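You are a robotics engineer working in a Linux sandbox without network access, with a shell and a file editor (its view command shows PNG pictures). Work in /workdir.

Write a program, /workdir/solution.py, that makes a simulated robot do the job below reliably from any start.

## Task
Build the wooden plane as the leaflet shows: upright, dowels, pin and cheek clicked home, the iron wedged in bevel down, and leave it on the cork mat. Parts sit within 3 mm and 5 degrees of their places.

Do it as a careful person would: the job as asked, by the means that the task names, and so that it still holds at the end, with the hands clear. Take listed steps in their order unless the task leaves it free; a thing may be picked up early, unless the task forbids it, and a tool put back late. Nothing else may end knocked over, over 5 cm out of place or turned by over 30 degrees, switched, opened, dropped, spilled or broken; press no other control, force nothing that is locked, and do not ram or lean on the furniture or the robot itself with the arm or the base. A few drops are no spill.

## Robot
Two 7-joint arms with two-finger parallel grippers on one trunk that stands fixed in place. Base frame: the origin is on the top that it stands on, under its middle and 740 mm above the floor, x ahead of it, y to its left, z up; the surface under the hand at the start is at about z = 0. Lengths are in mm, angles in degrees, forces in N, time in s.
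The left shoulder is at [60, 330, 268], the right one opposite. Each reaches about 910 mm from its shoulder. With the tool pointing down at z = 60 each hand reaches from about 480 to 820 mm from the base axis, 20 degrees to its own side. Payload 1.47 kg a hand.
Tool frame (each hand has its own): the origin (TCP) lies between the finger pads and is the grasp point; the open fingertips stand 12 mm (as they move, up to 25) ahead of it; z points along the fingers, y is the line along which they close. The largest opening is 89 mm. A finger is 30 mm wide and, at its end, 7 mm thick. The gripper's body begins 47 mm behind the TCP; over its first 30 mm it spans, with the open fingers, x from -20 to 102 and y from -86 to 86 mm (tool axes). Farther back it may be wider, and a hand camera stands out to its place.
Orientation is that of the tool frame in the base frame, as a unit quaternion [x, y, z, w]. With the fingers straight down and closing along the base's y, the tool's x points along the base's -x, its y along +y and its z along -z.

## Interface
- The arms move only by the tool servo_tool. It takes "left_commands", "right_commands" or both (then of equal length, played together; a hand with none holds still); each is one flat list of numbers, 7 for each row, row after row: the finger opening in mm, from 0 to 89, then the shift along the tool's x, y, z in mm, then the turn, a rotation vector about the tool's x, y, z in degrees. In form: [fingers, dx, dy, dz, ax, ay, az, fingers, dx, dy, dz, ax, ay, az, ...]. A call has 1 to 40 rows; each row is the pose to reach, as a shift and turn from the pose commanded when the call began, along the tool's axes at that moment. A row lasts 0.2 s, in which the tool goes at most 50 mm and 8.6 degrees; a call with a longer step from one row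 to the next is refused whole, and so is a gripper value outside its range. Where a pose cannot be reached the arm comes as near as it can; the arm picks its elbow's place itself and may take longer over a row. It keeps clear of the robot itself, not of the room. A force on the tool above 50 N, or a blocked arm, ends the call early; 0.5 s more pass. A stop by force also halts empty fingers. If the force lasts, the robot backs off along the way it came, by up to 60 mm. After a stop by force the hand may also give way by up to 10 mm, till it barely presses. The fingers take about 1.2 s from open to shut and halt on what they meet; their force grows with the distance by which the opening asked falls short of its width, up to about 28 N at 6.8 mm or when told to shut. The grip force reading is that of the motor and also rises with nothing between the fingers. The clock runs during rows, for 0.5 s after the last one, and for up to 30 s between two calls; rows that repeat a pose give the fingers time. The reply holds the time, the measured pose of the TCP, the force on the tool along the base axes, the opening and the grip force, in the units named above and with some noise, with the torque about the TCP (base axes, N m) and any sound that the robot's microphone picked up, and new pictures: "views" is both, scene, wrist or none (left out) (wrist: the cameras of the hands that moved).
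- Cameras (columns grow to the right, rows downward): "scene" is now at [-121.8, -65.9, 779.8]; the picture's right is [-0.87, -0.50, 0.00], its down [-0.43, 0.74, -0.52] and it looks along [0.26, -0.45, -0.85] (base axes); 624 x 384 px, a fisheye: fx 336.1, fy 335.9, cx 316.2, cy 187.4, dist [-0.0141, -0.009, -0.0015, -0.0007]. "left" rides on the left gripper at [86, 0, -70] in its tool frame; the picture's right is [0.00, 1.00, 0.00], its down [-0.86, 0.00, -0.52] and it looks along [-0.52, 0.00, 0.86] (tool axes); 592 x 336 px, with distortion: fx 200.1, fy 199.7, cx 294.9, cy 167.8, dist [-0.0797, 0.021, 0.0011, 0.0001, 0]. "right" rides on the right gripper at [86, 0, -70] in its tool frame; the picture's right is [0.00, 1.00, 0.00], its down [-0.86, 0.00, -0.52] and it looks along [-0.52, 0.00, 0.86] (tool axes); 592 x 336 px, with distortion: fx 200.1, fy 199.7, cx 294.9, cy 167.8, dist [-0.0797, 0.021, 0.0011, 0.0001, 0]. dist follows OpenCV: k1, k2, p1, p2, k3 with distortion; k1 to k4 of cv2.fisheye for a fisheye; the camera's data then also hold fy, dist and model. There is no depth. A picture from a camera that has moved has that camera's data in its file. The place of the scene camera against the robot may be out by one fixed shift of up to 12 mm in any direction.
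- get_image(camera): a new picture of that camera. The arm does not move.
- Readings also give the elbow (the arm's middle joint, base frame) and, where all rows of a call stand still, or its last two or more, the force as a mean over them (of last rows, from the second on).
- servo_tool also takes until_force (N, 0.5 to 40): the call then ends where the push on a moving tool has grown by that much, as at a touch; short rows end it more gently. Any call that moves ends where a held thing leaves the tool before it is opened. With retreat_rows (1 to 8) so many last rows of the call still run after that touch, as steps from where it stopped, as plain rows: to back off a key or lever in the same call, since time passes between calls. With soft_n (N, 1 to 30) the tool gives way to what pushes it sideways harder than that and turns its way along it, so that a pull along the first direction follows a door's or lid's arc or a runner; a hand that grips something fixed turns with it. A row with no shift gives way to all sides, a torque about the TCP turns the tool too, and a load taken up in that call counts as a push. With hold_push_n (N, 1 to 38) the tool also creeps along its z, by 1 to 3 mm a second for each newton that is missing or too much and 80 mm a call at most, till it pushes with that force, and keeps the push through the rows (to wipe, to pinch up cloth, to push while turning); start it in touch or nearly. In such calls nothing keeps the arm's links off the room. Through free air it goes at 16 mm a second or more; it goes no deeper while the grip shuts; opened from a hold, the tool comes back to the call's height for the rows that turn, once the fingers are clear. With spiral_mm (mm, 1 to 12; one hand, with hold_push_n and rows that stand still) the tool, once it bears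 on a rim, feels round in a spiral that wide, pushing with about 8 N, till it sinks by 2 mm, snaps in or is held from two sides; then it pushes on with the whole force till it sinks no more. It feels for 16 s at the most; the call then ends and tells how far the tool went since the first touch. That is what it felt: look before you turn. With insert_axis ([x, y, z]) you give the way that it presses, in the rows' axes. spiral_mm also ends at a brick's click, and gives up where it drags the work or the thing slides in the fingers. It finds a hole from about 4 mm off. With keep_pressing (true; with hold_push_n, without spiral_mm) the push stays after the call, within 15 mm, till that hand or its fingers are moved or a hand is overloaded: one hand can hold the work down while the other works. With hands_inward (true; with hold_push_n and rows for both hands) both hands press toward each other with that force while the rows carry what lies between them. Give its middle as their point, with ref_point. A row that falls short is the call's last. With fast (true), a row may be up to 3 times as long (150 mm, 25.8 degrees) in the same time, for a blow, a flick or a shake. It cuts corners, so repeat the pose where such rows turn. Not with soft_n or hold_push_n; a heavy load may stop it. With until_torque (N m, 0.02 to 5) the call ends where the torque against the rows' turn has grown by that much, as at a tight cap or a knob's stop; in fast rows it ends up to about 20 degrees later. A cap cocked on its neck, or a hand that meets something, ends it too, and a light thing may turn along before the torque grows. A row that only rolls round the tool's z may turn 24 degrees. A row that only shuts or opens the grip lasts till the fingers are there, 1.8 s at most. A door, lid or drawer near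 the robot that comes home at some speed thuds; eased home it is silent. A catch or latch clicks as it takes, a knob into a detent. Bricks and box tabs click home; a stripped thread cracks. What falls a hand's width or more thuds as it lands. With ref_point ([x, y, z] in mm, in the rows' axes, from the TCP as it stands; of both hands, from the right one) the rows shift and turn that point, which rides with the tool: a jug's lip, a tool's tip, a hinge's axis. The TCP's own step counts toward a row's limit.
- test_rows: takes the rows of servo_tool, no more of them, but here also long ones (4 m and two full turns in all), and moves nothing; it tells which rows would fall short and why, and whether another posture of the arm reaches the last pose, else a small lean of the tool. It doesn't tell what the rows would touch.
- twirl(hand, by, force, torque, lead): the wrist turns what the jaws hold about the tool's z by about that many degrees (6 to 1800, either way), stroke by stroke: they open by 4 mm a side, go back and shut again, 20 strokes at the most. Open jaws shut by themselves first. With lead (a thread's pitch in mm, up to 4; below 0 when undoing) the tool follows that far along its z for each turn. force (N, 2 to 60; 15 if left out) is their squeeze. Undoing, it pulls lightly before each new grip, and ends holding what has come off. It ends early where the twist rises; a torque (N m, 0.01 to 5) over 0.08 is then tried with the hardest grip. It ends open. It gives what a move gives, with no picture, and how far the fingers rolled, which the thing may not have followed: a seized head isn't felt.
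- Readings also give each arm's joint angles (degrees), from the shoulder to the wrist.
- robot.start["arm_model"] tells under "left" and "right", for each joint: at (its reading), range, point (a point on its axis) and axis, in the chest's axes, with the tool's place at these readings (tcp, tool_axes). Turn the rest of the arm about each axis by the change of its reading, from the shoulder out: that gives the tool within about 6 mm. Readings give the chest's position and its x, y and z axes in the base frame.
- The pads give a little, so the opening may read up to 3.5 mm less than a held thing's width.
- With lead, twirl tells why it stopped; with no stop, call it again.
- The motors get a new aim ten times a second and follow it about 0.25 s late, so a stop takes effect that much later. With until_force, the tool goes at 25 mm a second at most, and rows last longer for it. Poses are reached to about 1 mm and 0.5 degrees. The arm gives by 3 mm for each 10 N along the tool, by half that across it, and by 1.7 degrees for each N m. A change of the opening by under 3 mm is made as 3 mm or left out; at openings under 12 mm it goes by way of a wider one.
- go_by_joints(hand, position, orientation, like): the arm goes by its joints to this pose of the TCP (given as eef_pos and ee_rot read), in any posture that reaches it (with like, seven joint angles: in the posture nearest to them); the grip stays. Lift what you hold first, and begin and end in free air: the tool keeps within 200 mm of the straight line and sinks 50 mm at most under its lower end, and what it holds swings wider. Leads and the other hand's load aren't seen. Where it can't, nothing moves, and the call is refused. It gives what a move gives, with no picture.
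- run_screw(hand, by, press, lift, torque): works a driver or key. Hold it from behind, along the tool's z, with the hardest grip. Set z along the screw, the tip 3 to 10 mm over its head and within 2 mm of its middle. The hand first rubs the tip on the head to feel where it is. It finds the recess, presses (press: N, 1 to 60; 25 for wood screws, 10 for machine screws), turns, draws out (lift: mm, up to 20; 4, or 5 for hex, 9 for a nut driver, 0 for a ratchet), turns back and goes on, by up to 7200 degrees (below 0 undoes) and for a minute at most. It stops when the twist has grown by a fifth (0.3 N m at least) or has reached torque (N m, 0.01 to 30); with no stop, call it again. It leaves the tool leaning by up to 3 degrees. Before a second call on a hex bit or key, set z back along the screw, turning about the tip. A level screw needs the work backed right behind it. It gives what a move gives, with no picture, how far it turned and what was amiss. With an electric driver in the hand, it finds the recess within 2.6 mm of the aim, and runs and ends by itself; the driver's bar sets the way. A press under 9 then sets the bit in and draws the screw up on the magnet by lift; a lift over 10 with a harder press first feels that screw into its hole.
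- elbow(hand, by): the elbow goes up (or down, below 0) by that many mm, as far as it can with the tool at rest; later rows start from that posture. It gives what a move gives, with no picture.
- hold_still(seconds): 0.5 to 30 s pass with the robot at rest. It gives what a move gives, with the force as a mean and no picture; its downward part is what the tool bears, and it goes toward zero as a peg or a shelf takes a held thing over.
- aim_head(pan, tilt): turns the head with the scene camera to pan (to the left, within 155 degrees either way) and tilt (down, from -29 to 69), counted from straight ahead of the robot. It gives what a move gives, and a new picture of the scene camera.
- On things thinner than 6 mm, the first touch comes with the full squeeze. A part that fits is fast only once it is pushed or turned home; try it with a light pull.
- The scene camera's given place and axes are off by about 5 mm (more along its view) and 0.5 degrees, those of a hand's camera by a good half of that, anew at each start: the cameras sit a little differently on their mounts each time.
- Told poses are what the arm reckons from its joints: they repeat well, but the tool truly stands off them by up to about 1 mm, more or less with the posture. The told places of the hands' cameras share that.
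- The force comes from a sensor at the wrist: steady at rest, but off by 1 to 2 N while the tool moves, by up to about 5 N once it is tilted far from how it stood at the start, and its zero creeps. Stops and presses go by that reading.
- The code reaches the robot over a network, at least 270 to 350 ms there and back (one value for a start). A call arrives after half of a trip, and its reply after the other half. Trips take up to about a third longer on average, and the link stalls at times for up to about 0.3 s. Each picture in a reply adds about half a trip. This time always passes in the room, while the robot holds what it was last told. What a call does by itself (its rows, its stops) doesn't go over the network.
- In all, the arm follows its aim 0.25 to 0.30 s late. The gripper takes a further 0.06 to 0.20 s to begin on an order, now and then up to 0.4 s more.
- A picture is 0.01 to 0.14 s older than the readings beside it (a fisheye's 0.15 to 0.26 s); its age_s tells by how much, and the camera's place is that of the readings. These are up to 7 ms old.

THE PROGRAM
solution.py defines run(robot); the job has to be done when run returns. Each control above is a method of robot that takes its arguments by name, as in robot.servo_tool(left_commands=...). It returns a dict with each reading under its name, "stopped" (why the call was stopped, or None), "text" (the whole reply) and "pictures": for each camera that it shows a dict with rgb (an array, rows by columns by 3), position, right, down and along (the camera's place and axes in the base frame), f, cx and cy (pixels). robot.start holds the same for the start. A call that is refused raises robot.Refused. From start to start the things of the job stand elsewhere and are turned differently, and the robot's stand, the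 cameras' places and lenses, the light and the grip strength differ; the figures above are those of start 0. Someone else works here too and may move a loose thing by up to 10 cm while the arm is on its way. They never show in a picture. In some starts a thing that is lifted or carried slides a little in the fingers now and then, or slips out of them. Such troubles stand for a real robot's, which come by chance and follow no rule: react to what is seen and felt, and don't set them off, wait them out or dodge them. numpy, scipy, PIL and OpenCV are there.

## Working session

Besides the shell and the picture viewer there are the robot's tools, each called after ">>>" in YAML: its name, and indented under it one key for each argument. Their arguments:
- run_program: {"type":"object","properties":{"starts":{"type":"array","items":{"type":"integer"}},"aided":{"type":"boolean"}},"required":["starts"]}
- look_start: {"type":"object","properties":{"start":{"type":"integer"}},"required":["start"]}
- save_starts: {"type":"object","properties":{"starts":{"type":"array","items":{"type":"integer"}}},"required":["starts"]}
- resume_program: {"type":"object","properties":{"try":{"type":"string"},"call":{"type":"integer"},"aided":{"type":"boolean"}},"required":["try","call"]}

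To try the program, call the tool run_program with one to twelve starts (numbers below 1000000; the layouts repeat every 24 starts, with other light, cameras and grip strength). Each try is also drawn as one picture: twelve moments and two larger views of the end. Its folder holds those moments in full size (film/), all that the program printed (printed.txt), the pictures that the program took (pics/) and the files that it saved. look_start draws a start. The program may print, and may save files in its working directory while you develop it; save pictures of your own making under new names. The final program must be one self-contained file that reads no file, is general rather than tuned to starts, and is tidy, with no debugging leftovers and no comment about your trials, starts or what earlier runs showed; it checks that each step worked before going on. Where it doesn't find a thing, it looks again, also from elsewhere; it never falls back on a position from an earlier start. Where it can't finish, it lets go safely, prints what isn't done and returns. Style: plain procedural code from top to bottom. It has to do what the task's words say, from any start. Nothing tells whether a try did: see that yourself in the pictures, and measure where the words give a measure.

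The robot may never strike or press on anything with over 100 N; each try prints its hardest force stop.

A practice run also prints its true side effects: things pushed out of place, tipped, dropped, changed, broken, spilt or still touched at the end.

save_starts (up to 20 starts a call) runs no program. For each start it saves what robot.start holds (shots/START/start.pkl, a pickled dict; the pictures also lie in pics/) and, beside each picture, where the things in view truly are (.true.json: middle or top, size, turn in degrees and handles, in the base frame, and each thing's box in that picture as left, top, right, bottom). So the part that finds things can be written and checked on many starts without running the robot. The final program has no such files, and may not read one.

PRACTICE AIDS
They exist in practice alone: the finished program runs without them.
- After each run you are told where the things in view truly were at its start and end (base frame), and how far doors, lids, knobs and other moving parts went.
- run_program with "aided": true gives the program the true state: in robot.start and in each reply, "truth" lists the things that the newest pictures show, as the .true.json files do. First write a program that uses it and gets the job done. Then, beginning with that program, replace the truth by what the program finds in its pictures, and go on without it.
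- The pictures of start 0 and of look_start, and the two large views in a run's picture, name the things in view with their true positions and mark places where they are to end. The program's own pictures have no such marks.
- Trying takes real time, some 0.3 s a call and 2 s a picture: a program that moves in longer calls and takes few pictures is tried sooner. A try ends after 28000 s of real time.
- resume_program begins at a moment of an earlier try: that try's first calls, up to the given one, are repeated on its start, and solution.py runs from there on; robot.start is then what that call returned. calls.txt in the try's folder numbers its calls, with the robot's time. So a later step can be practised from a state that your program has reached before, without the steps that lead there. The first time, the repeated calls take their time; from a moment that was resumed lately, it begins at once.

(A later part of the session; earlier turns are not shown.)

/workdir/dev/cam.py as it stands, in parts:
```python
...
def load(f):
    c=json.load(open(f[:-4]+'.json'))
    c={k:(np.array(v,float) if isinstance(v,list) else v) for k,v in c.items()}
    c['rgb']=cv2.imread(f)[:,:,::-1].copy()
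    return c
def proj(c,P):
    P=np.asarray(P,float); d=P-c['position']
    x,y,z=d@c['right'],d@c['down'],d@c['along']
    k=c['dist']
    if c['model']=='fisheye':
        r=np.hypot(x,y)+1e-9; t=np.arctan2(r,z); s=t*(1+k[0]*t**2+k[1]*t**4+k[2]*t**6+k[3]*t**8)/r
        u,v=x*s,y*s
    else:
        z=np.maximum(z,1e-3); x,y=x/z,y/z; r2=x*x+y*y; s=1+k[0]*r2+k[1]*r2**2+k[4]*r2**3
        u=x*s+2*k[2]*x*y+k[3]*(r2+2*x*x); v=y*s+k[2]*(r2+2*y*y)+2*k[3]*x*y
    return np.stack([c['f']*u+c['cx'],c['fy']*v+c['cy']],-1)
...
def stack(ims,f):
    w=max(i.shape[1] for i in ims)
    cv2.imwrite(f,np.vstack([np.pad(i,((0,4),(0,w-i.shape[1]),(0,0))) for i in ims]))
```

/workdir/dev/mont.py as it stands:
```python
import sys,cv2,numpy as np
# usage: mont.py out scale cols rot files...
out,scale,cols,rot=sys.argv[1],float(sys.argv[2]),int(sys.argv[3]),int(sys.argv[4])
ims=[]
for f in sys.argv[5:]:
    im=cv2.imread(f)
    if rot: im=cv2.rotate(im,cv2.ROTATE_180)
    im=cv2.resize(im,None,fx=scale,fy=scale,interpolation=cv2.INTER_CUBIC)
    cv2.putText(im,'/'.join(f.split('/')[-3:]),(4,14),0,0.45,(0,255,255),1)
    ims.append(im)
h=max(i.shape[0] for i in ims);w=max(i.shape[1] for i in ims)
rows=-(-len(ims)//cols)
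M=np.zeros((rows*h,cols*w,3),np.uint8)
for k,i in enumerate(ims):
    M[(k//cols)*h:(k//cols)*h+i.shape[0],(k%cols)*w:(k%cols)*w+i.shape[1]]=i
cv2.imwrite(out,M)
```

```bash
cd /workdir; R=$(ls -d runs/* | tail -1); cut -c1-190 $R/printed.txt | grep -v -e '^left' -e chest -e '^head' -e '^\.\.\.' | head -72; python3 dev/mont.py /tmp/m.png 1.0 3 0 $(ls $R/pics/*.png | grep -v 000_)
```

```text
jgo right [ 200 -600  330] [-63. -34.   0. 131.   0.  83. -63.] 0.0 -> [200.0, -599.8, 330.2] [-60.1, -34.3, -1.7, 131.0, -1.2, 83.2, -61.2] None 6.6
jgo right [ 280 -330  200] [  0. -54.   0. 163.  -0.  71. -90.] 0.0 -> [280.2, -329.7, 200.2] [1.3, -53.8, -0.8, 162.5, -1.0, 71.2, -88.9] None 8.8
right [ 270 -330  100] -> [269.4, -329.5, 99.7] [2.3, -7.3, -2.4, 148.8, 0.0, 73.5, -90.0] None err 0.3
right [ 240 -330   60] -> [240.4, -330.6, 59.8] [2.3, -5.9, -2.4, 156.2, -0.3, 64.6, -89.8] None err 0.1
-90 35 [(30, 0, '47.0/0.0B'), (30, 60, '47.0/0.0B'), (45, 0, '45.0/0.0B'), (45, 60, '45.0/0.0B')]
right [ 270 -330  100] -> [270.1, -329.8, 100.5] [2.3, -17.4, -2.3, 156.3, -0.7, 66.2, -89.2] None err 0.1
right [ 240 -330   60] -> [240.0, -329.5, 59.3] [2.4, -16.3, -2.4, 164.2, -0.8, 57.3, -89.2] None err 0.3
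-90 25 [(30, 0, '50.0/0.0B'), (30, 60, '50.0/0.0B'), (45, 0, '45.0/0.0B'), (45, 60, '45.0/0.0B')]
right [ 270 -330  100] -> [269.6, -330.5, 100.3] [2.6, 2.1, -2.8, 141.5, 0.1, 81.1, -90.2] None err 0.5
right [ 240 -330   60] -> [240.1, -329.6, 60.8] [2.6, 4.3, -2.6, 148.1, 0.2, 72.8, -90.0] None err 0.2
-90 45 [(30, 0, '48.0/0.0B'), (30, 60, '48.0/0.0B'), (45, 0, '47.0/0.0B'), (45, 60, '47.0/0.0B')]
right [ 270 -330  100] -> [269.7, -330.8, 99.2] [1.3, -7.0, -1.6, 148.7, -0.1, 73.5, -0.4] None err 0.4
right [ 240 -330   60] -> [240.3, -329.6, 60.4] [1.5, -5.9, -1.3, 156.2, -0.3, 64.7, 0.5] None err 0.4
-180 35 [(30, 0, '50.0/0.0B'), (30, 60, '50.0/0.0B'), (45, 0, '52.0/0.0B'), (45, 60, '52.0/0.0B')]
right [ 270 -330  100] -> [269.6, -330.6, 99.9] [1.3, -17.5, -1.4, 156.5, -0.4, 66.1, 0.3] None err 0.1
right [ 240 -330   60] -> [240.1, -329.5, 59.9] [1.3, -16.7, -1.4, 164.3, -0.3, 57.2, 0.2] None err 0.1
-180 25 [(30, 0, '46.0/0.0B'), (30, 60, '46.0/0.0B'), (45, 0, '49.0/0.0B'), (45, 60, '49.0/0.0B')]
right [ 270 -330  100] -> [270.2, -330.0, 100.5] [1.5, 2.5, -1.4, 141.1, 0.0, 81.4, 0.1] None err 0.1
right [ 240 -330   60] -> [240.7, -330.0, 59.8] [1.4, 4.4, -1.4, 148.1, 0.1, 72.5, 0.0] None err 0.2
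-180 45 [(30, 0, '56.0/0.0B'), (30, 60, '56.0/0.0B'), (45, 0, '54.0/0.0B'), (45, 60, '54.0/0.0B')]
right [ 270 -330  100] -> [268.5, -330.5, 99.7] [1.2, -12.9, -1.5, 153.1, -0.2, 69.5, -0.2] None err 0.5
right [ 270 -330  100] -> [271.0, -329.7, 99.9] [9.3, -12.1, -9.2, 152.3, -1.8, 69.8, -88.1] None err 0.3
right [ 196. -338.   50.] -> [195.6, -337.5, 49.9] [7.3, -18.4, -10.5, 168.9, -4.5, 59.3, -88.4] None err 0.4
right [ 196. -338.   30.] -> [197.2, -337.8, 36.3] [7.7, -14.0, -10.5, 168.7, -4.3, 55.5, -88.3] stopped in row 2 (right hand): the force on the tool changed by as much as was asked; the com
time: 46.3
right_eef_pos: [197.2, -337.8, 36.3]
right_ee_rot: [0.683, 0.682, -0.185, -0.184]
right_wrist_force: [-0.3, 1.0, 2.9]
right_wrist_torque: [-0.01, -0.15, 0.03]
right_width: 0.0
right_grip_force: 21.2
right_joint angles: [7.7, -14.0, -10.5, 168.7, -4.3, 55.5, -88.3]
right_elbow: [41.0, -342.1, 564.9]
right joints allow a turn about the tool's z of: [270.0, -90.0]
stopped in row 2 (right hand): the force on the tool changed by as much as was asked; the commanded pose now lies on the row's line, as far along as the tool got
time: 49.3
right_eef_pos: [242.3, -337.4, 32.2]
right_ee_rot: [0.683, 0.682, -0.186, -0.184]
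right_wrist_force: [-0.5, 0.1, 0.3]
right_wrist_torque: [0.0, -0.11, 0.02]
right_width: 0.0
right_grip_force: 21.5
right_joint angles: [8.7, -4.5, -10.4, 160.1, -2.0, 54.6, -89.7]
right_elbow: [89.9, -335.0, 563.9]
right joints allow a turn about the tool's z of: [260.0, -80.0]
right [ 242. -337.   82.] -> [241.9, -338.0, 81.6] [8.2, -14.8, -10.0, 158.6, -3.4, 66.3, -88.5] None err 0.4
```

```bash
cd /workdir; python3 - <<'E'
import pickle,cv2,numpy as np
ims=[]
for s in range(24):
    d=pickle.load(open(f'shots/{s}/start.pkl','rb'))
    im=d['pictures']['right']['rgb'][:240,150:,::-1].copy()
    cv2.putText(im,str(s),(4,14),0,0.5,(0,255,255),1); ims.append(im)
cv2.imwrite('/tmp/m.png',np.vstack([np.hstack(ims[i:i+4]) for i in range(0,24,4)]))
E
```

```text
(no output)
```

View /tmp/m.png

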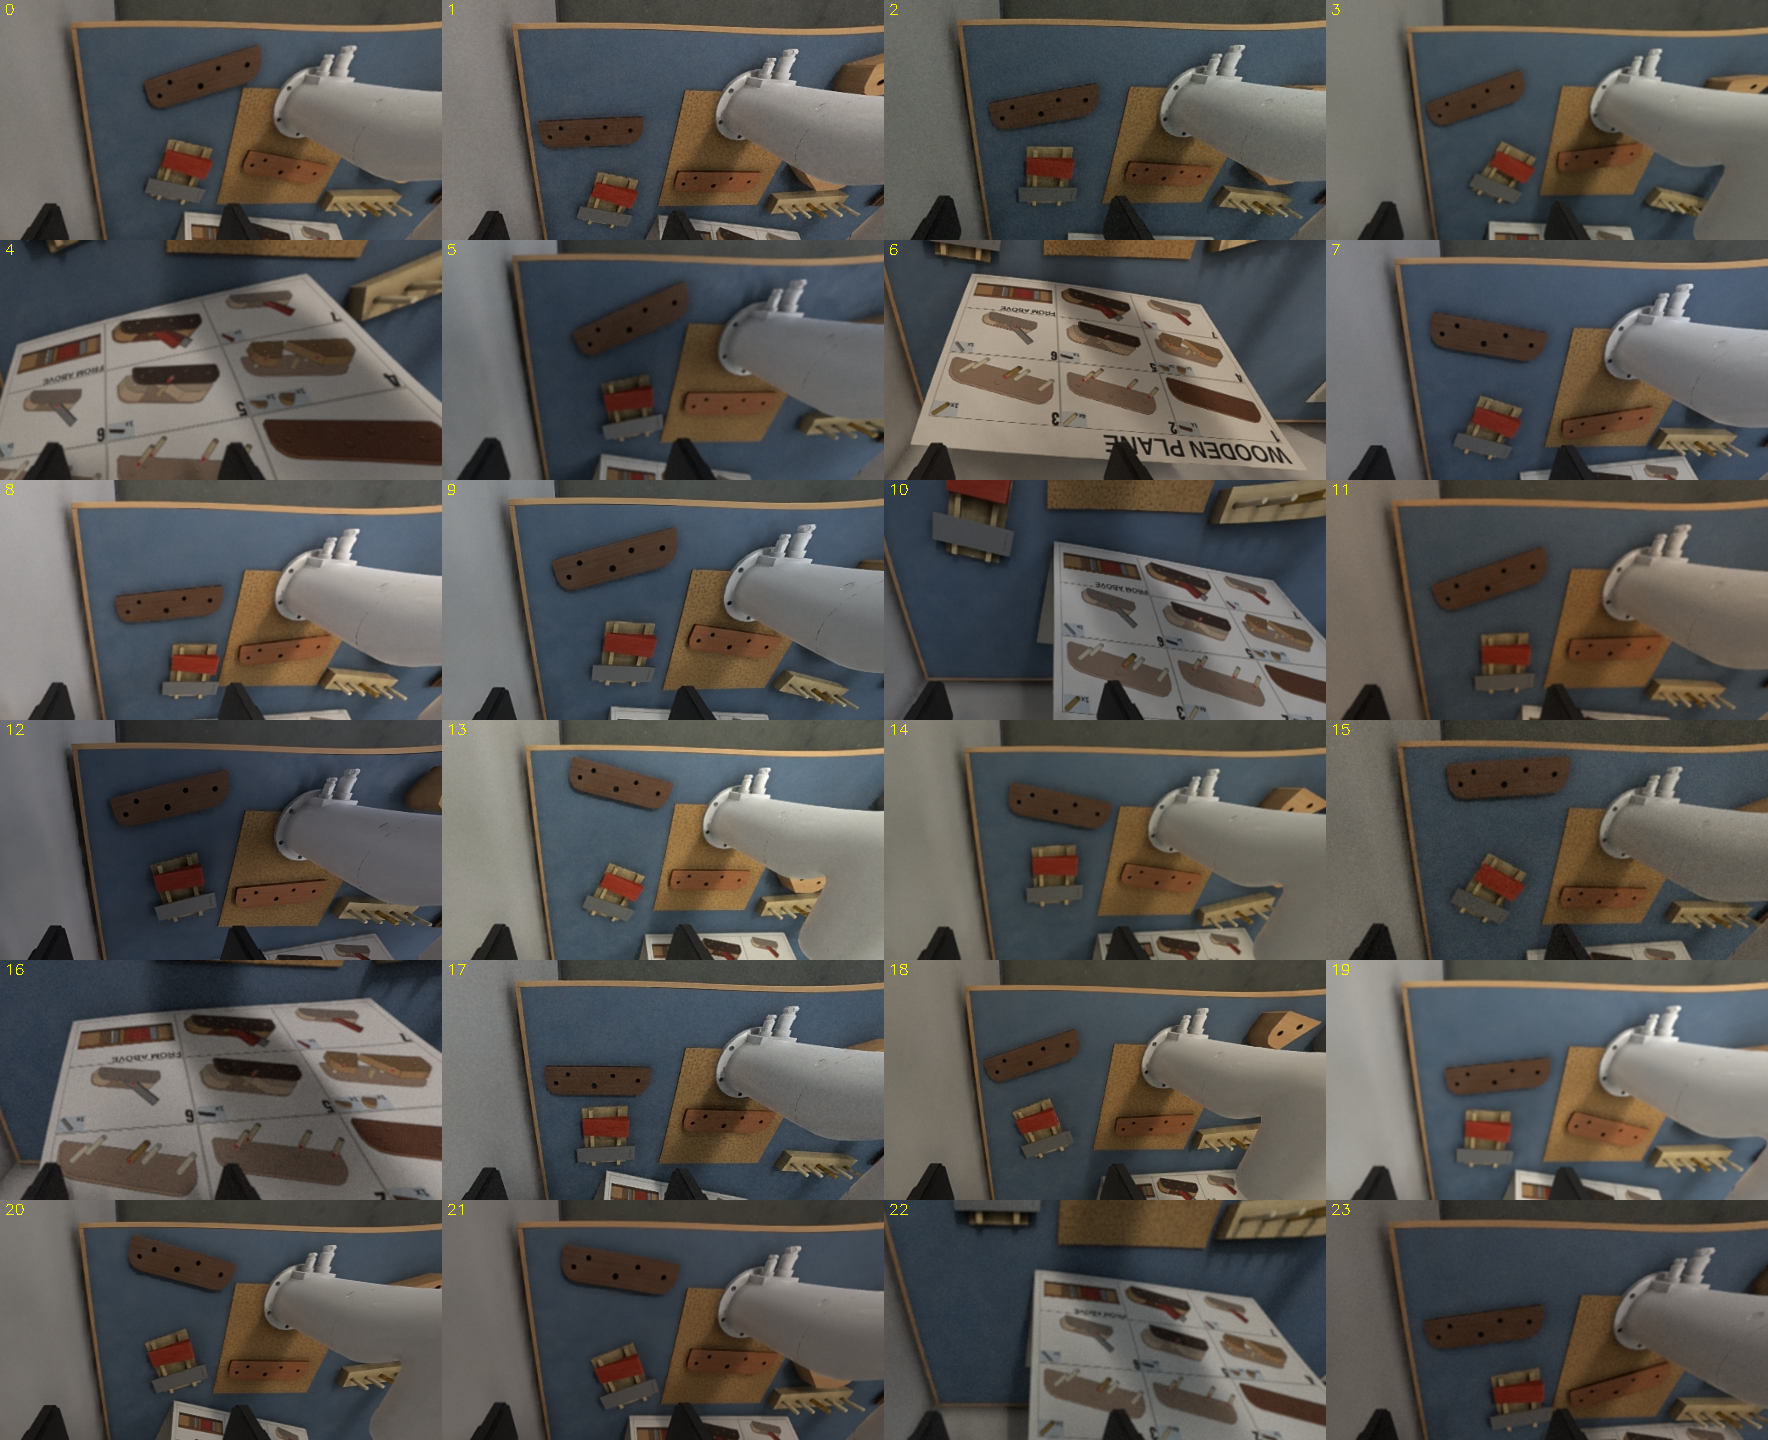

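```bash
cd /workdir; cat > /tmp/a.py <<'E'
import sys,glob; sys.path.insert(0,'dev')
from cam import *
from scipy.optimize import least_squares
from scipy.spatial.transform import Rotation as Rot
np.set_printoptions(precision=2,suppress=True,linewidth=150)
H=np.array([(-72,24),(-26,16),(6.6,35),(54,14),(76,30)],float)
parts={'cherry':([210,-329,13],-94,H-[0,26]),'walnut':([73,-600,9],-80,H-[0,26]),'heel':([191,-115,40],-82,H[:2]-[-37.5,26]),'toe':([53,-147,40],-92,H[3:]-[61.5,26])}
def W(p,yaw,h):
    a=np.radians(yaw);return np.c_[h@np.array([[np.cos(a),np.sin(a)],[-np.sin(a),np.cos(a)]])+p[:2],np.full(len(h),p[2])]
obs=[]
for f in sorted(glob.glob('runs/007_start2/pics/*right.png')):
    c=load(f); g=c['rgb'][...,0].astype(np.float32)
    for n,(p,yaw,h) in parts.items():
        for k,P in enumerate(W(p,yaw,h)):
            d=P-c['position']
            if np.linalg.norm(d)>260 or -d[2]/np.linalg.norm(d)<0.65 or d@c['along']<30: continue
            uv=proj(c,P)
            if not(15<uv[0]<577 and 12<uv[1]<190): continue
            a=np.arange(-8,8.01,.25);A,B=np.meshgrid(a,a);r=np.hypot(A,B);rad=5.2 if (len(h)==5 and k==2) else 4.2
            Q=P.copy()
            for it in range(8):
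                uv=proj(c,Q+np.stack([A,B,0*A],-1)).astype(np.float32)
                im=cv2.remap(g,uv[...,0],uv[...,1],cv2.INTER_LINEAR)
                ring=np.median(im[(r>rad+2)&(r<8)]); lo=np.percentile(im,5)
                w=np.clip((0.75*ring+.25*lo-im)/(0.5*(ring-lo)),0,1)*(r<(8 if it<3 else rad+2))
                Q[:2]+=[(w*A).sum()/w.sum(),(w*B).sum()/w.sum()]
            dia=2*np.sqrt(w.sum()/16/np.pi)
            if abs(dia-2*rad)<1.2 and lo<0.4*ring and im[(r>rad+2)&(r<8)].min()>0.6*ring: obs.append((c,n,k,proj(c,Q),dia,f[-13:-10]))
print(len(obs))
def corr(c,x):
    R=np.array([c['right'],c['down'],c['along']]).T
    c=dict(c);c['position']=c['position']+R@x[:3];R=R@Rot.from_rotvec(x[3:6],degrees=True).as_matrix()
    c['right'],c['down'],c['along']=R.T;c['f']=c['f']*(1+x[6]/100);c['fy']=c['fy']*(1+x[6]/100);return c
keys=sorted({(o[1],o[2]) for o in obs})
P0=np.array([W(*parts[n])[k] for n,k in keys])
for wf in (100,0.01):
  def res(x):
    P=P0.copy();P[:,:2]+=x[7:].reshape(-1,2)
    return np.r_[np.concatenate([proj(corr(c,x),P[keys.index((n,k))])-uv for c,n,k,uv,_,_ in obs]),wf*x[6]]
  s=least_squares(res,np.zeros(7+2*len(keys)),loss='soft_l1',f_scale=.5)
  print(s.x[:7],np.sqrt(np.mean(s.fun**2)))
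  P=P0.copy();P[:,:2]+=s.x[7:].reshape(-1,2)
  for n in parts:
    Q=np.array([P[i] for i,k in enumerate(keys) if k[0]==n]);p,yaw,h=parts[n]
    a=np.radians(yaw);L=(Q[:,:2]-p[:2])@np.array([[np.cos(a),-np.sin(a)],[np.sin(a),np.cos(a)]])
    print(n,(L+[0,26]).ravel(),np.linalg.norm(np.diff(L,axis=0),axis=1),[round(np.median([o[4] for o in obs if o[1]==n and o[2]==k]),2) for k in range(len(h))])
print(np.linalg.norm(np.diff(H,axis=0),axis=1))
r=s.fun[:-1].reshape(-1,2)
for f in sorted({o[5] for o in obs}):
    m=np.array([o[5]==f for o in obs]);print(f,m.sum(),r[m].mean(0),r[m].std(0))
E
python3 /tmp/a.py
```

```text
33
[-1.53  3.16 -3.17 -0.43 -0.06 -0.18  0.  ] 0.18102980378060307
cherry [-72.08  22.51 -26.38  14.83   6.34  34.1 ] [46.34 37.96] [np.float32(7.85), np.float32(7.79), np.float32(9.84), np.float64(nan), np.float64(nan)]
walnut [-72.2   22.28 -26.11  14.56   6.67  33.79  54.01  13.41  75.64  29.77] [46.73 38.01 51.54 27.11] [np.float32(8.05), np.float32(7.98), np.float32(10.05), np.float32(8.12), np.float32(8.15)]
heel [-33.72  23.16  12.06  14.84] [46.53] [np.float32(8.39), np.float32(8.29)]
toe [-6.42 13.12 15.23 29.27] [27.01] [np.float32(7.85), np.float32(8.03)]
[-1.64  3.17 -5.18 -0.42 -0.04 -0.16  1.15] 0.1549221852965369
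cherry [-72.26  22.4  -26.4   14.85   6.3   34.1 ] [46.47 37.95] [np.float32(7.85), np.float32(7.79), np.float32(9.84), np.float64(nan), np.float64(nan)]
walnut [-72.2   22.32 -26.11  14.7    6.64  33.85  53.99  13.42  75.76  29.58] [46.71 37.93 51.57 27.12] [np.float32(8.05), np.float32(7.98), np.float32(10.05), np.float32(8.12), np.float32(8.15)]
heel [-33.76  23.2   12.03  14.82] [46.55] [np.float32(8.39), np.float32(8.29)]
toe [-6.43 13.07 15.22 29.23] [27.02] [np.float32(7.85), np.float32(8.03)]
[46.69 37.73 51.84 27.2 ]
004 5 [ 0.05 -0.09] [0.1  0.06]
005 5 [-0.02  0.05] [0.1  0.08]
014 4 [0.01 0.15] [0.04 0.03]
016 1 [-0.08 -0.39] [0. 0.]
020 2 [-0.07  0.09] [0.07 0.03]
026 3 [ 0.1  -0.02] [0.14 0.03]
031 3 [-0.34  0.11] [0.14 0.11]
032 1 [-0.01 -0.32] [0. 0.]
034 3 [0.24 0.01] [0.12 0.03]
035 2 [ 0.2  -0.14] [0.13 0.07]
036 2 [-0. -0.] [0. 0.]
038 2 [-0.15  0.04] [0.01 0.  ]
numpy/_core/fromnumeric.py:3860: RuntimeWarning: Mean of empty slice.
  return _methods._mean(a, axis=axis, dtype=dtype,
numpy/_core/_methods.py:144: RuntimeWarning: invalid value encountered in scalar divide
  ret = ret.dtype.type(ret / rcount)
```

```bash
mkdir -p /workdir/src; cd /workdir; cat > src/10_base.py <<'E'
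"""Builds the wooden plane with the right arm and its hand camera.

Lengths are in mm, angles in degrees, forces in N; poses are 4 x 4 matrices.
A wooden part's frame has x toward the toe, y up from the sole and z across the plane,
from the cherry cheek toward the walnut one, with z = 0 on the face that the part lies on.
"""
import itertools

import cv2
import numpy as np
from scipy.optimize import least_squares
from scipy.spatial.transform import Rotation

COLUMN = np.array([60.0, -330.0])
MAT_TOP = 4.0
HOLES = np.array([[-72, 24], [-26, 16], [54, 14], [76, 30], [6.9, 35]], float)

state = {}


class Failure(Exception):
    """A step that could not be done."""


# ---------------------------------------------------------------- geometry

def shift(x, y, z):
    pose = np.eye(4)
    pose[:3, 3] = x, y, z
    return pose


def turn(x=0.0, y=0.0, z=0.0):
    """The turn by this rotation vector."""
    pose = np.eye(4)
    pose[:3, :3] = cv2.Rodrigues(np.radians(np.array([x, y, z], float)))[0]
    return pose


def flat(x, y, z, yaw):
    return shift(x, y, z) @ turn(z=yaw)


def down(yaw=0.0, lean=0.0):
    """Fingers down with the camera looking toward yaw; a positive lean tips them that way."""
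    return turn(z=yaw) @ turn(y=180.0 - lean)


def inverse(pose):
    return np.linalg.inv(pose)


def apply(pose, points):
    return np.asarray(points, float) @ pose[:3, :3].T + pose[:3, 3]


def rotation_vector(pose):
    return Rotation.from_matrix(pose[:3, :3]).as_rotvec(degrees=True)


def yaw_of(pose):
    return float(np.degrees(np.arctan2(pose[1, 0], pose[0, 0])))


def wrap(angle):
    return (angle + 180.0) % 360.0 - 180.0


def apart(first, second):
    """The distance and the angle between two poses."""
    return (float(np.linalg.norm(first[:3, 3] - second[:3, 3])),
            float(np.linalg.norm(rotation_vector(inverse(first) @ second))))


def raised(pose, height):
    return shift(0, 0, height) @ pose


def unit(vector):
    return np.asarray(vector, float) / np.linalg.norm(vector)


def tip_ahead(width):
    """How far the fingertips stand ahead of the TCP at this opening."""
    return float(np.sqrt(55.0 ** 2 - (width / 2 - 9.0) ** 2) - 30.5)


# ---------------------------------------------------------------- the arm

def joint_chain(angles):
    """The tool's pose, and a point and the axis of each joint, at these joint angles."""
    model = state["model"]
    carried, points, axes = shift(*state["chest"]), [], []
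    for point, axis, reading, angle in zip(model["point"], model["axis"], model["at"], angles):
        point, axis = np.array(point), unit(axis)
        points.append(apply(carried, point))
        axes.append(carried[:3, :3] @ axis)
        carried = carried @ shift(*point) @ turn(*(axis * (angle - reading))) @ shift(*-point)
    tool = shift(*model["tcp"])
    tool[:3, :3] = Rotation.from_matrix(np.array(model["tool_axes"]).T).as_matrix()
    return carried @ tool, np.array(points), np.array(axes)


def solve_joints(pose, swivel):
    """Joint angles for a pose with the third joint at swivel, or None."""
    wrist = apply(pose, [0, 0, -247])[:2] - COLUMN
    angles = np.array([np.degrees(np.arctan2(wrist[1], wrist[0])), -20, 0, 145, 0, 55, 0], float)
    tool, _, axes = joint_chain(angles)
    angles[6] = rotation_vector(pose @ inverse(tool)) @ axes[6]
    for _ in range(80):
        angles[2] += np.clip(swivel - angles[2], -6, 6)
        tool, points, axes = joint_chain(angles)
        error = np.r_[pose[:3, 3] - tool[:3, 3], 200 * np.radians(rotation_vector(pose @ inverse(tool)))]
        if np.linalg.norm(error) < 0.2 and abs(angles[2] - swivel) < 1e-6:
            return np.r_[wrap(angles[:3]), angles[3], wrap(angles[4:])]
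        jacobian = np.vstack([np.cross(axes, tool[:3, 3] - points).T, 200 * axes.T])
        jacobian[:, 2] = 0
        step = np.degrees(jacobian.T @ np.linalg.solve(jacobian @ jacobian.T + 25 * np.eye(6), error))
        angles += step * min(1.0, 15 / (np.abs(step).max() + 1e-9))
    return None


def posture_for(poses):
    """Joint angles for the first pose, in a posture that stays off the joints' ends at all of them."""
    low = np.array([-165, -65, -165, 20, -120, 5, -160])
    high = np.array([165, 70, 165, 171, 120, 150, 160])
    best, best_cost = None, np.inf
    for swivel in (0, 20, -20, 40, -40, 60, -60, 80, -80):
        cost, solutions = 0.03 * abs(swivel) + 0.1 * (swivel < 0), []
        for pose in poses:
            angles = solve_joints(pose, swivel)
            if angles is None or cost > best_cost:
                cost = np.inf
                break
            over = np.maximum(low - angles, 0) + np.maximum(angles - high, 0)
            cost += over @ [1, 0.3, 1, 1, 0.2, 0.2, 1]
            solutions.append(angles)
        if cost < best_cost:
            best, best_cost = solutions[0], cost
    return best


def measured(reply, hand="right"):
    pose = shift(*reply[hand + "_eef_pos"])
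    pose[:3, :3] = Rotation.from_quat(reply[hand + "_ee_rot"]).as_matrix()
    return pose


def take_in(reply, aim=None):
    """Notes a reply; aim is the pose that is now commanded, where that is known."""
    state["reply"] = reply
    state["tool"] = measured(reply)
    state["width"] = reply["right_width"]
    state["force"] = np.array(reply["right_wrist_force"], float)
    trusted = aim is not None and not reply["stopped"] and apart(aim, state["tool"])[0] < 4
    state["aim"] = aim if trusted else state["tool"]
    return reply


def between(start, end, step=30.0, step_turn=6.0):
    """Evenly spaced poses on the straight way from start to end."""
    distance, angle = apart(start, end)
    count = int(max(1, np.ceil(distance / step), np.ceil(angle / step_turn)))
    change = inverse(start) @ end
    return [start @ shift(*(change[:3, 3] * k / count)) @ turn(*(rotation_vector(change) * k / count))
            for k in range(1, count + 1)]


def rows_for(poses, start, opening):
    rows = []
    for pose in poses:
        change = inverse(start) @ pose
        rows += [opening, *change[:3, 3], *rotation_vector(change)]
    return [float(value) for value in rows]


def follow(poses, rest=1, **options):
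    """Plays the poses as rows, and repeats the last one rest times."""
    poses = list(poses) + [poses[-1]] * rest
    while True:
        part, poses = poses[:40], poses[40:]
        rows = rows_for(part, state["aim"], state["opening"])
        reply = state["robot"].servo_tool(right_commands=rows, **options)
        take_in(reply, None if "hold_push_n" in options or "soft_n" in options else part[-1])
        if reply["stopped"] or not poses:
            return reply


def move(pose, step=30.0, rest=1, **options):
    return follow(between(state["aim"], pose, step), rest, **options)


def settle(pose):
    """Goes to a pose in free air and takes out what is left of the miss."""
    move(pose, rest=3)
    for _ in range(2):
        if apart(pose, state["tool"])[0] > 0.2:
            move(shift(*(pose[:3, 3] - state["tool"][:3, 3])) @ state["aim"], rest=3)


def set_fingers(opening):
    state["opening"] = opening
    return follow([state["aim"]], rest=2)


def travel(pose, *later):
    """Goes by the joints to a pose, in a posture that suits the later poses too."""
    like = posture_for([pose, *later])
    if like is None:
        raise Failure("a pose is out of the arm's reach")
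    reply = state["robot"].go_by_joints(
        hand="right", position=[float(v) for v in pose[:3, 3]],
        orientation=[float(v) for v in Rotation.from_matrix(pose[:3, :3]).as_quat()],
        like=[float(v) for v in like])
    return take_in(reply, pose)


def in_reach(*poses):
    reply = state["robot"].test_rows(right_commands=rows_for(poses, state["aim"], state["opening"]))
    return "fall short" not in reply["text"]


def begin(robot):
    """Notes the start and brings both hands up and clear of the leaflet."""
    state.update(robot=robot, model=robot.start["arm_model"]["right"], opening=89.0,
                 chest=np.array(robot.start["chest position"], float), mount=np.zeros(7))
    take_in(robot.start)
    left = measured(robot.start, "left")
    over = shift(left[0, 3] - 40, left[1, 3], 380) @ down()
    way = between(left, over, 40) + between(over, shift(330, 220, 420) @ down(), 40)
    take_in(robot.servo_tool(left_commands=rows_for(way, left, 89.0)))
    x, y, z = state["tool"][:3, 3]
    move(shift(min(x, 370), y, max(z, 360 if x > 300 else 300)) @ down())
E
cat > src/20_cam.py <<'E'


# ---------------------------------------------------------------- the hand camera

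def look():
    """A new picture of the hand camera, taken at rest."""
    told = state["robot"].get_image(camera="right")["pictures"]["right"]
    pose = shift(*told["position"])
    pose[:3, :3] = np.array([told["right"], told["down"], told["along"]], float).T
    return {"rgb": np.asarray(told["rgb"], np.float32), "told": pose, "tool": state["tool"],
            "lens": np.array([told["f"], told["fy"], told["cx"], told["cy"]], float),
            "dist": np.array(told["dist"], float), "width": state["width"]}


def camera_pose(picture, mount=None):
    mount = state["mount"] if mount is None else mount
    return picture["told"] @ shift(*mount[:3]) @ turn(*mount[3:6])


def project(picture, points, mount=None):
    """The pixels of points in the base frame; those outside the lens' field land far off."""
    mount = state["mount"] if mount is None else mount
    local = apply(inverse(camera_pose(picture, mount)), points)
    depth = np.maximum(local[..., 2], 1e-3)
    x, y = np.clip(local[..., 0] / depth, -3, 3), np.clip(local[..., 1] / depth, -3, 3)
    k1, k2, p1, p2, k3 = picture["dist"]
    r2 = x * x + y * y
    radial = 1 + k1 * r2 + k2 * r2 ** 2 + k3 * r2 ** 3
    fx, fy, cx, cy = picture["lens"]
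    zoom = 1 + mount[6] / 100
    return np.stack([zoom * fx * (x * radial + 2 * p1 * x * y + p2 * (r2 + 2 * x * x)) + cx,
                     zoom * fy * (y * radial + p1 * (r2 + 2 * y * y) + 2 * p2 * x * y) + cy], -1)


def sample(image, pixels):
    """The image's values at pixels of any shape; 0 outside of it."""
    pixels = np.asarray(pixels, np.float32)
    grid = pixels.reshape(-1, pixels.shape[-2], 2)
    values = cv2.remap(image, grid[..., 0], grid[..., 1], cv2.INTER_LINEAR)
    return values.reshape(pixels.shape[:-1] + image.shape[2:])


def plane_grid(pose, half_x, half_y, step):
    """Points of a regular grid in the x-y plane of a pose, with y along the rows."""
    x, y = np.meshgrid(np.arange(-half_x, half_x + 1e-6, step), np.arange(-half_y, half_y + 1e-6, step))
    return apply(pose, np.stack([x, y, np.zeros_like(x)], -1))
E
cat > dev/hook.py <<'E'


# ---- development only
import pickle as _pk, os as _os
_look=look
def look():
    p=_look()
    state['n']=state.get('n',0)+1
    q=dict(p); q['rgb']=p['rgb'].astype(np.uint8); q['mount']=state['mount'].copy(); q['truth']=state['reply'].get('truth'); q['tag']=state.get('tag')
    _pk.dump(q,open('p%03d.pkl'%state['n'],'wb'))
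    p['n']=state['n']
    return p
def show(tag=''):
    r=state['reply']
    print(tag,'t',r['time'],r['right_eef_pos'],'aim',np.round(state['aim'][:3,3],1),'F',r['right_wrist_force'],'w',r['right_width'],'q',np.round(r['right_joint angles']).astype(int),r['stopped'] or '', {k:v for k,v in r.items() if not k.startswith(('left_','right_','chest','head','right joints')) and k not in('text','time','stopped','truth','pictures')} or '')
np.set_printoptions(precision=2,suppress=True,linewidth=170)
E
cat > /tmp/main.py <<'E'
def run(robot):
    begin(robot)
    V=[(230,-590,250,180,0),(270,-330,250,180,0),(250,-100,250,180,0),(265,-350,110,-90,0),(265,-260,200,-90,25),(265,-310,110,90,0),(265,-400,200,90,25),(280,-330,130,135,15),(280,-330,130,-135,15)]
    for k,(x,y,z,yaw,lean) in enumerate(V):
        T=shift(x,y,z)@down(yaw,lean)
        if k<3: travel(T)
        else:
            if k in (3,5,7,8): travel(raised(T,220-z),T)
            move(T)
        move(T,rest=2);show()
        look()
        if z<150: move(raised(T,220-z))
    print('.'*1500)
E
cat src/10_base.py src/20_cam.py dev/hook.py /tmp/main.py > solution.py
```

```text
(no output)
```

>>> run_program:
  starts: [4,5]
  aided: true

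```text
start 4: the program ran to its end; ended at 64 s after 37 calls; force stops 0; side effects: none; picture: runs/010_start4/film.png
truly, at the start (base frame, mm): cork mat top [165.0, -330.0, 4.0], turned -90.0 degrees; cherry plane cheek middle [223.0, -336.0, 9.0], turned -91.0 degrees; heel block middle [142.0, -94.0, 20.0], turned -83.0 degrees; toe block middle [56.0, -136.0, 20.0], turned -64.0 degrees; thick plane iron middle [246.0, -566.0, 18.0], turned -72.0 degrees; plane dowel middle [329.0, -144.0, 36.0], turned -67.0 degrees; plane dowel middle [342.0, -175.0, 36.0], turned -67.0 degrees; brass cross pin middle [316.0, -112.0, 36.0], turned -67.0 degrees; walnut plane cheek middle [0.0, -573.0, 5.0], turned -94.0 degrees; wooden plane leaflet middle [454.0, -451.0, 133.0], turned -77.0 degrees; dowel block middle [316.0, -112.0, 12.0], turned -67.0 degrees; ribbed rest middle [213.0, -577.0, 8.0], turned -72.0 degrees; raised panel middle [225.0, 108.0, 9.0], turned -90.0 degrees
truly, at the end (base frame, mm): cork mat top [165.0, -330.0, 4.0], turned -90.0 degrees; cherry plane cheek middle [223.0, -336.0, 9.0], turned -91.0 degrees; heel block middle [142.0, -94.0, 20.0], turned -83.0 degrees; toe block middle [56.0, -136.0, 20.0], turned -64.0 degrees; thick plane iron middle [246.0, -566.0, 18.0], turned -72.0 degrees; plane wedge middle [180.0, -588.0, 21.0], turned -72.0 degrees; plane dowel middle [329.0, -144.0, 36.0], turned -67.0 degrees; plane dowel middle [342.0, -175.0, 36.0], turned -67.0 degrees; brass cross pin middle [316.0, -112.0, 36.0], turned -67.0 degrees; walnut plane cheek middle [0.0, -573.0, 5.0], turned -94.0 degrees; wooden plane leaflet middle [454.0, -451.0, 133.0], turned -77.0 degrees; dowel block middle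 [316.0, -112.0, 12.0], turned -67.0 degrees; ribbed rest middle [213.0, -577.0, 8.0], turned -72.0 degrees; panelled door leaflet middle [479.0, 420.0, 133.0], turned -90.0 degrees; raised panel middle [225.0, 200.0, 9.0], turned -90.0 degrees; raised panel middle [225.0, 108.0, 9.0], turned -90.0 degrees
 230. -590.  250.] F [-0.1, 0.0, 0.0] w 88.8 q [-57 -33   0 143   0  70 -57]  
 t 16.5 [269.9, -330.2, 249.9] aim [ 270. -330.  250.] F [0.1, -0.1, 0.1] w 88.8 q [  0 -57   0 156   0  81   0]  
 t 20.7 [249.9, -100.2, 250.0] aim [ 250. -100.  250.] F [0.0, -0.1, -0.1] w 88.8 q [ 48 -35   2 145   1  71  50]  
 t 28.6 [265.0, -350.5, 109.9] aim [ 265. -350.  110.] F [0.0, 0.0, 0.0] w 88.8 q [ -4 -51  -3 176  -3  54 -94]  
 t 34.4 [265.4, -260.0, 200.0] aim [ 265. -260.  200.] F [0.3, 0.2, 0.9] w 88.8 q [  2 -47  33 156   1  77 -66]  
 t 42.5 [264.8, -309.4, 109.8] aim [ 265. -310.  110.] F [0.0, -0.1, 0.0] w 88.8 q [  4 -51   3 176   3  54  94]  
 t 48.3 [264.6, -399.7, 200.2] aim [ 265. -400.  200.] F [-0.5, -0.2, -0.7] w 88.8 q [ -2 -47 -32 156  -1  77  67]  
 t 53.6 [280.2, -330.0, 130.0] aim [ 280. -330.  130.] F [0.0, -0.1, 0.1] w 88.8 q [ -9 -34   0 163  10  64  31]  
 t 61.3 [279.7, -330.4, 130.1] aim [ 280. -330.  130.] F [0.2, 0.4, 0.7] w 88.8 q [  9 -34  -1 163 -10  64 -31]  
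............................................................................................................................................................................................................................................................................................................................................................................................................................................................................................................................................................................................................................................................................................................................................................................................................................................................................................................................................................................................................................................................................................................................................................................................................................................................................................................................................................................................................................................................................................................................................................

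start 5: the program ran to its end; ended at 60 s after 37 calls; force stops 0; side effects: none; picture: runs/010_start5/film.png
truly, at the start (base frame, mm): cork mat top [165.0, -330.0, 4.0], turned -90.0 degrees; cherry plane cheek middle [186.0, -332.0, 9.0], turned -89.0 degrees; heel block middle [151.0, -114.0, 20.0], turned -91.0 degrees; toe block middle [45.0, -136.0, 20.0], turned -76.0 degrees; thick plane iron middle [239.0, -528.0, 18.0], turned -76.0 degrees; plane wedge middle [171.0, -545.0, 21.0], turned -76.0 degrees; plane dowel middle [220.0, 19.0, 36.0], turned -83.0 degrees; plane dowel middle [224.0, -14.0, 36.0], turned -83.0 degrees; plane dowel middle [232.0, -82.0, 36.0], turned -83.0 degrees; plane dowel middle [236.0, -116.0, 36.0], turned -83.0 degrees; brass cross pin middle [228.0, -48.0, 36.0], turned -83.0 degrees; walnut plane cheek middle [35.0, -552.0, 5.0], turned -66.0 degrees; ribbed rest middle [205.0, -537.0, 8.0], turned -76.0 degrees; dowel block middle [228.0, -48.0, 12.0], turned -83.0 degrees; raised panel middle [225.0, 108.0, 9.0], turned -90.0 degrees; raised panel middle [225.0, 200.0, 9.0], turned -90.0 degrees
truly, at the end (base frame, mm): cork mat top [165.0, -330.0, 4.0], turned -90.0 degrees; cherry plane cheek middle [186.0, -332.0, 9.0], turned -89.0 degrees; heel block middle [151.0, -114.0, 20.0], turned -91.0 degrees; toe block middle [45.0, -136.0, 20.0], turned -76.0 degrees; thick plane iron middle [239.0, -528.0, 18.0], turned -76.0 degrees; plane wedge middle [171.0, -545.0, 21.0], turned -76.0 degrees; plane dowel middle [232.0, -82.0, 36.0], turned -83.0 degrees; plane dowel middle [236.0, -116.0, 36.0], turned -83.0 degrees; walnut plane cheek middle [35.0, -552.0, 5.0], turned -66.0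 degrees; wooden plane leaflet middle [468.0, -403.0, 133.0], turned -102.0 degrees; ribbed rest middle [205.0, -537.0, 8.0], turned -76.0 degrees; dowel block middle [228.0, -48.0, 12.0], turned -83.0 degrees; panelled door leaflet middle [479.0, 420.0, 133.0], turned -90.0 degrees; raised panel middle [225.0, 200.0, 9.0], turned -90.0 degrees; raised panel middle [225.0, 108.0, 9.0], turned -90.0 degrees
. -590.  250.] F [-0.2, 0.1, -0.4] w 88.8 q [-57 -32   0 143   0  70 -57]  
 t 14.2 [270.5, -330.1, 250.3] aim [ 270. -330.  250.] F [-0.1, -0.1, -0.3] w 88.8 q [  0 -57   0 156   0  81   0]  
 t 18.3 [250.1, -99.8, 250.2] aim [ 250. -100.  250.] F [0.1, -0.1, 0.0] w 88.8 q [ 48 -35   2 145   1  70  49]  
 t 25.9 [264.3, -349.6, 110.4] aim [ 265. -350.  110.] F [0.3, 0.0, -0.2] w 88.8 q [ -4 -51  -2 176  -2  54 -94]  
 t 31.6 [265.1, -260.0, 199.7] aim [ 265. -260.  200.] F [0.1, 0.0, -0.6] w 88.8 q [  2 -47  33 156   1  77 -67]  
 t 39.5 [264.8, -309.9, 110.1] aim [ 265. -310.  110.] F [0.1, -0.1, 0.0] w 88.8 q [  3 -51   3 177   3  54  94]  
 t 45.2 [265.2, -399.7, 200.4] aim [ 265. -400.  200.] F [-0.5, -0.5, 0.1] w 88.8 q [ -2 -47 -33 156  -1  77  67]  
 t 50.5 [279.7, -329.9, 130.1] aim [ 280. -330.  130.] F [-0.3, -0.5, 0.0] w 88.8 q [ -9 -34   0 163  10  64  31]  
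 t 58.0 [280.1, -330.0, 130.2] aim [ 280. -330.  130.] F [0.3, 0.0, -0.5] w 88.8 q [  9 -34  -1 163 -10  64 -31]  
............................................................................................................................................................................................................................................................................................................................................................................................................................................................................................................................................................................................................................................................................................................................................................................................................................................................................................................................................................................................................................................................................................................................................................................................................................................................................................................................................................................................................................................................................................................................................................
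```

```bash
cd /workdir; R=$(ls -d runs/* | tail -2|head -1); ls $R; cut -c1-190 $R/printed.txt | head -12; python3 dev/mont.py /tmp/m.png 1.0 3 0 $(ls $R/pics/*.png | grep -v 000_)
```

```text
calls.txt
film
film.png
p001.pkl
p002.pkl
p003.pkl
p004.pkl
p005.pkl
p006.pkl
p007.pkl
p008.pkl
p009.pkl
pics
printed.txt
solution.py
 t 12.2 [230.2, -589.8, 250.1] aim [ 230. -590.  250.] F [-0.1, 0.0, 0.0] w 88.8 q [-57 -33   0 143   0  70 -57]  
 t 16.5 [269.9, -330.2, 249.9] aim [ 270. -330.  250.] F [0.1, -0.1, 0.1] w 88.8 q [  0 -57   0 156   0  81   0]  
 t 20.7 [249.9, -100.2, 250.0] aim [ 250. -100.  250.] F [0.0, -0.1, -0.1] w 88.8 q [ 48 -35   2 145   1  71  50]  
 t 28.6 [265.0, -350.5, 109.9] aim [ 265. -350.  110.] F [0.0, 0.0, 0.0] w 88.8 q [ -4 -51  -3 176  -3  54 -94]  
 t 34.4 [265.4, -260.0, 200.0] aim [ 265. -260.  200.] F [0.3, 0.2, 0.9] w 88.8 q [  2 -47  33 156   1  77 -66]  
 t 42.5 [264.8, -309.4, 109.8] aim [ 265. -310.  110.] F [0.0, -0.1, 0.0] w 88.8 q [  4 -51   3 176   3  54  94]  
 t 48.3 [264.6, -399.7, 200.2] aim [ 265. -400.  200.] F [-0.5, -0.2, -0.7] w 88.8 q [ -2 -47 -32 156  -1  77  67]  
 t 53.6 [280.2, -330.0, 130.0] aim [ 280. -330.  130.] F [0.0, -0.1, 0.1] w 88.8 q [ -9 -34   0 163  10  64  31]  
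 t 61.3 [279.7, -330.4, 130.1] aim [ 280. -330.  130.] F [0.2, 0.4, 0.7] w 88.8 q [  9 -34  -1 163 -10  64 -31]  
..............................................................................................................................................................................................
```

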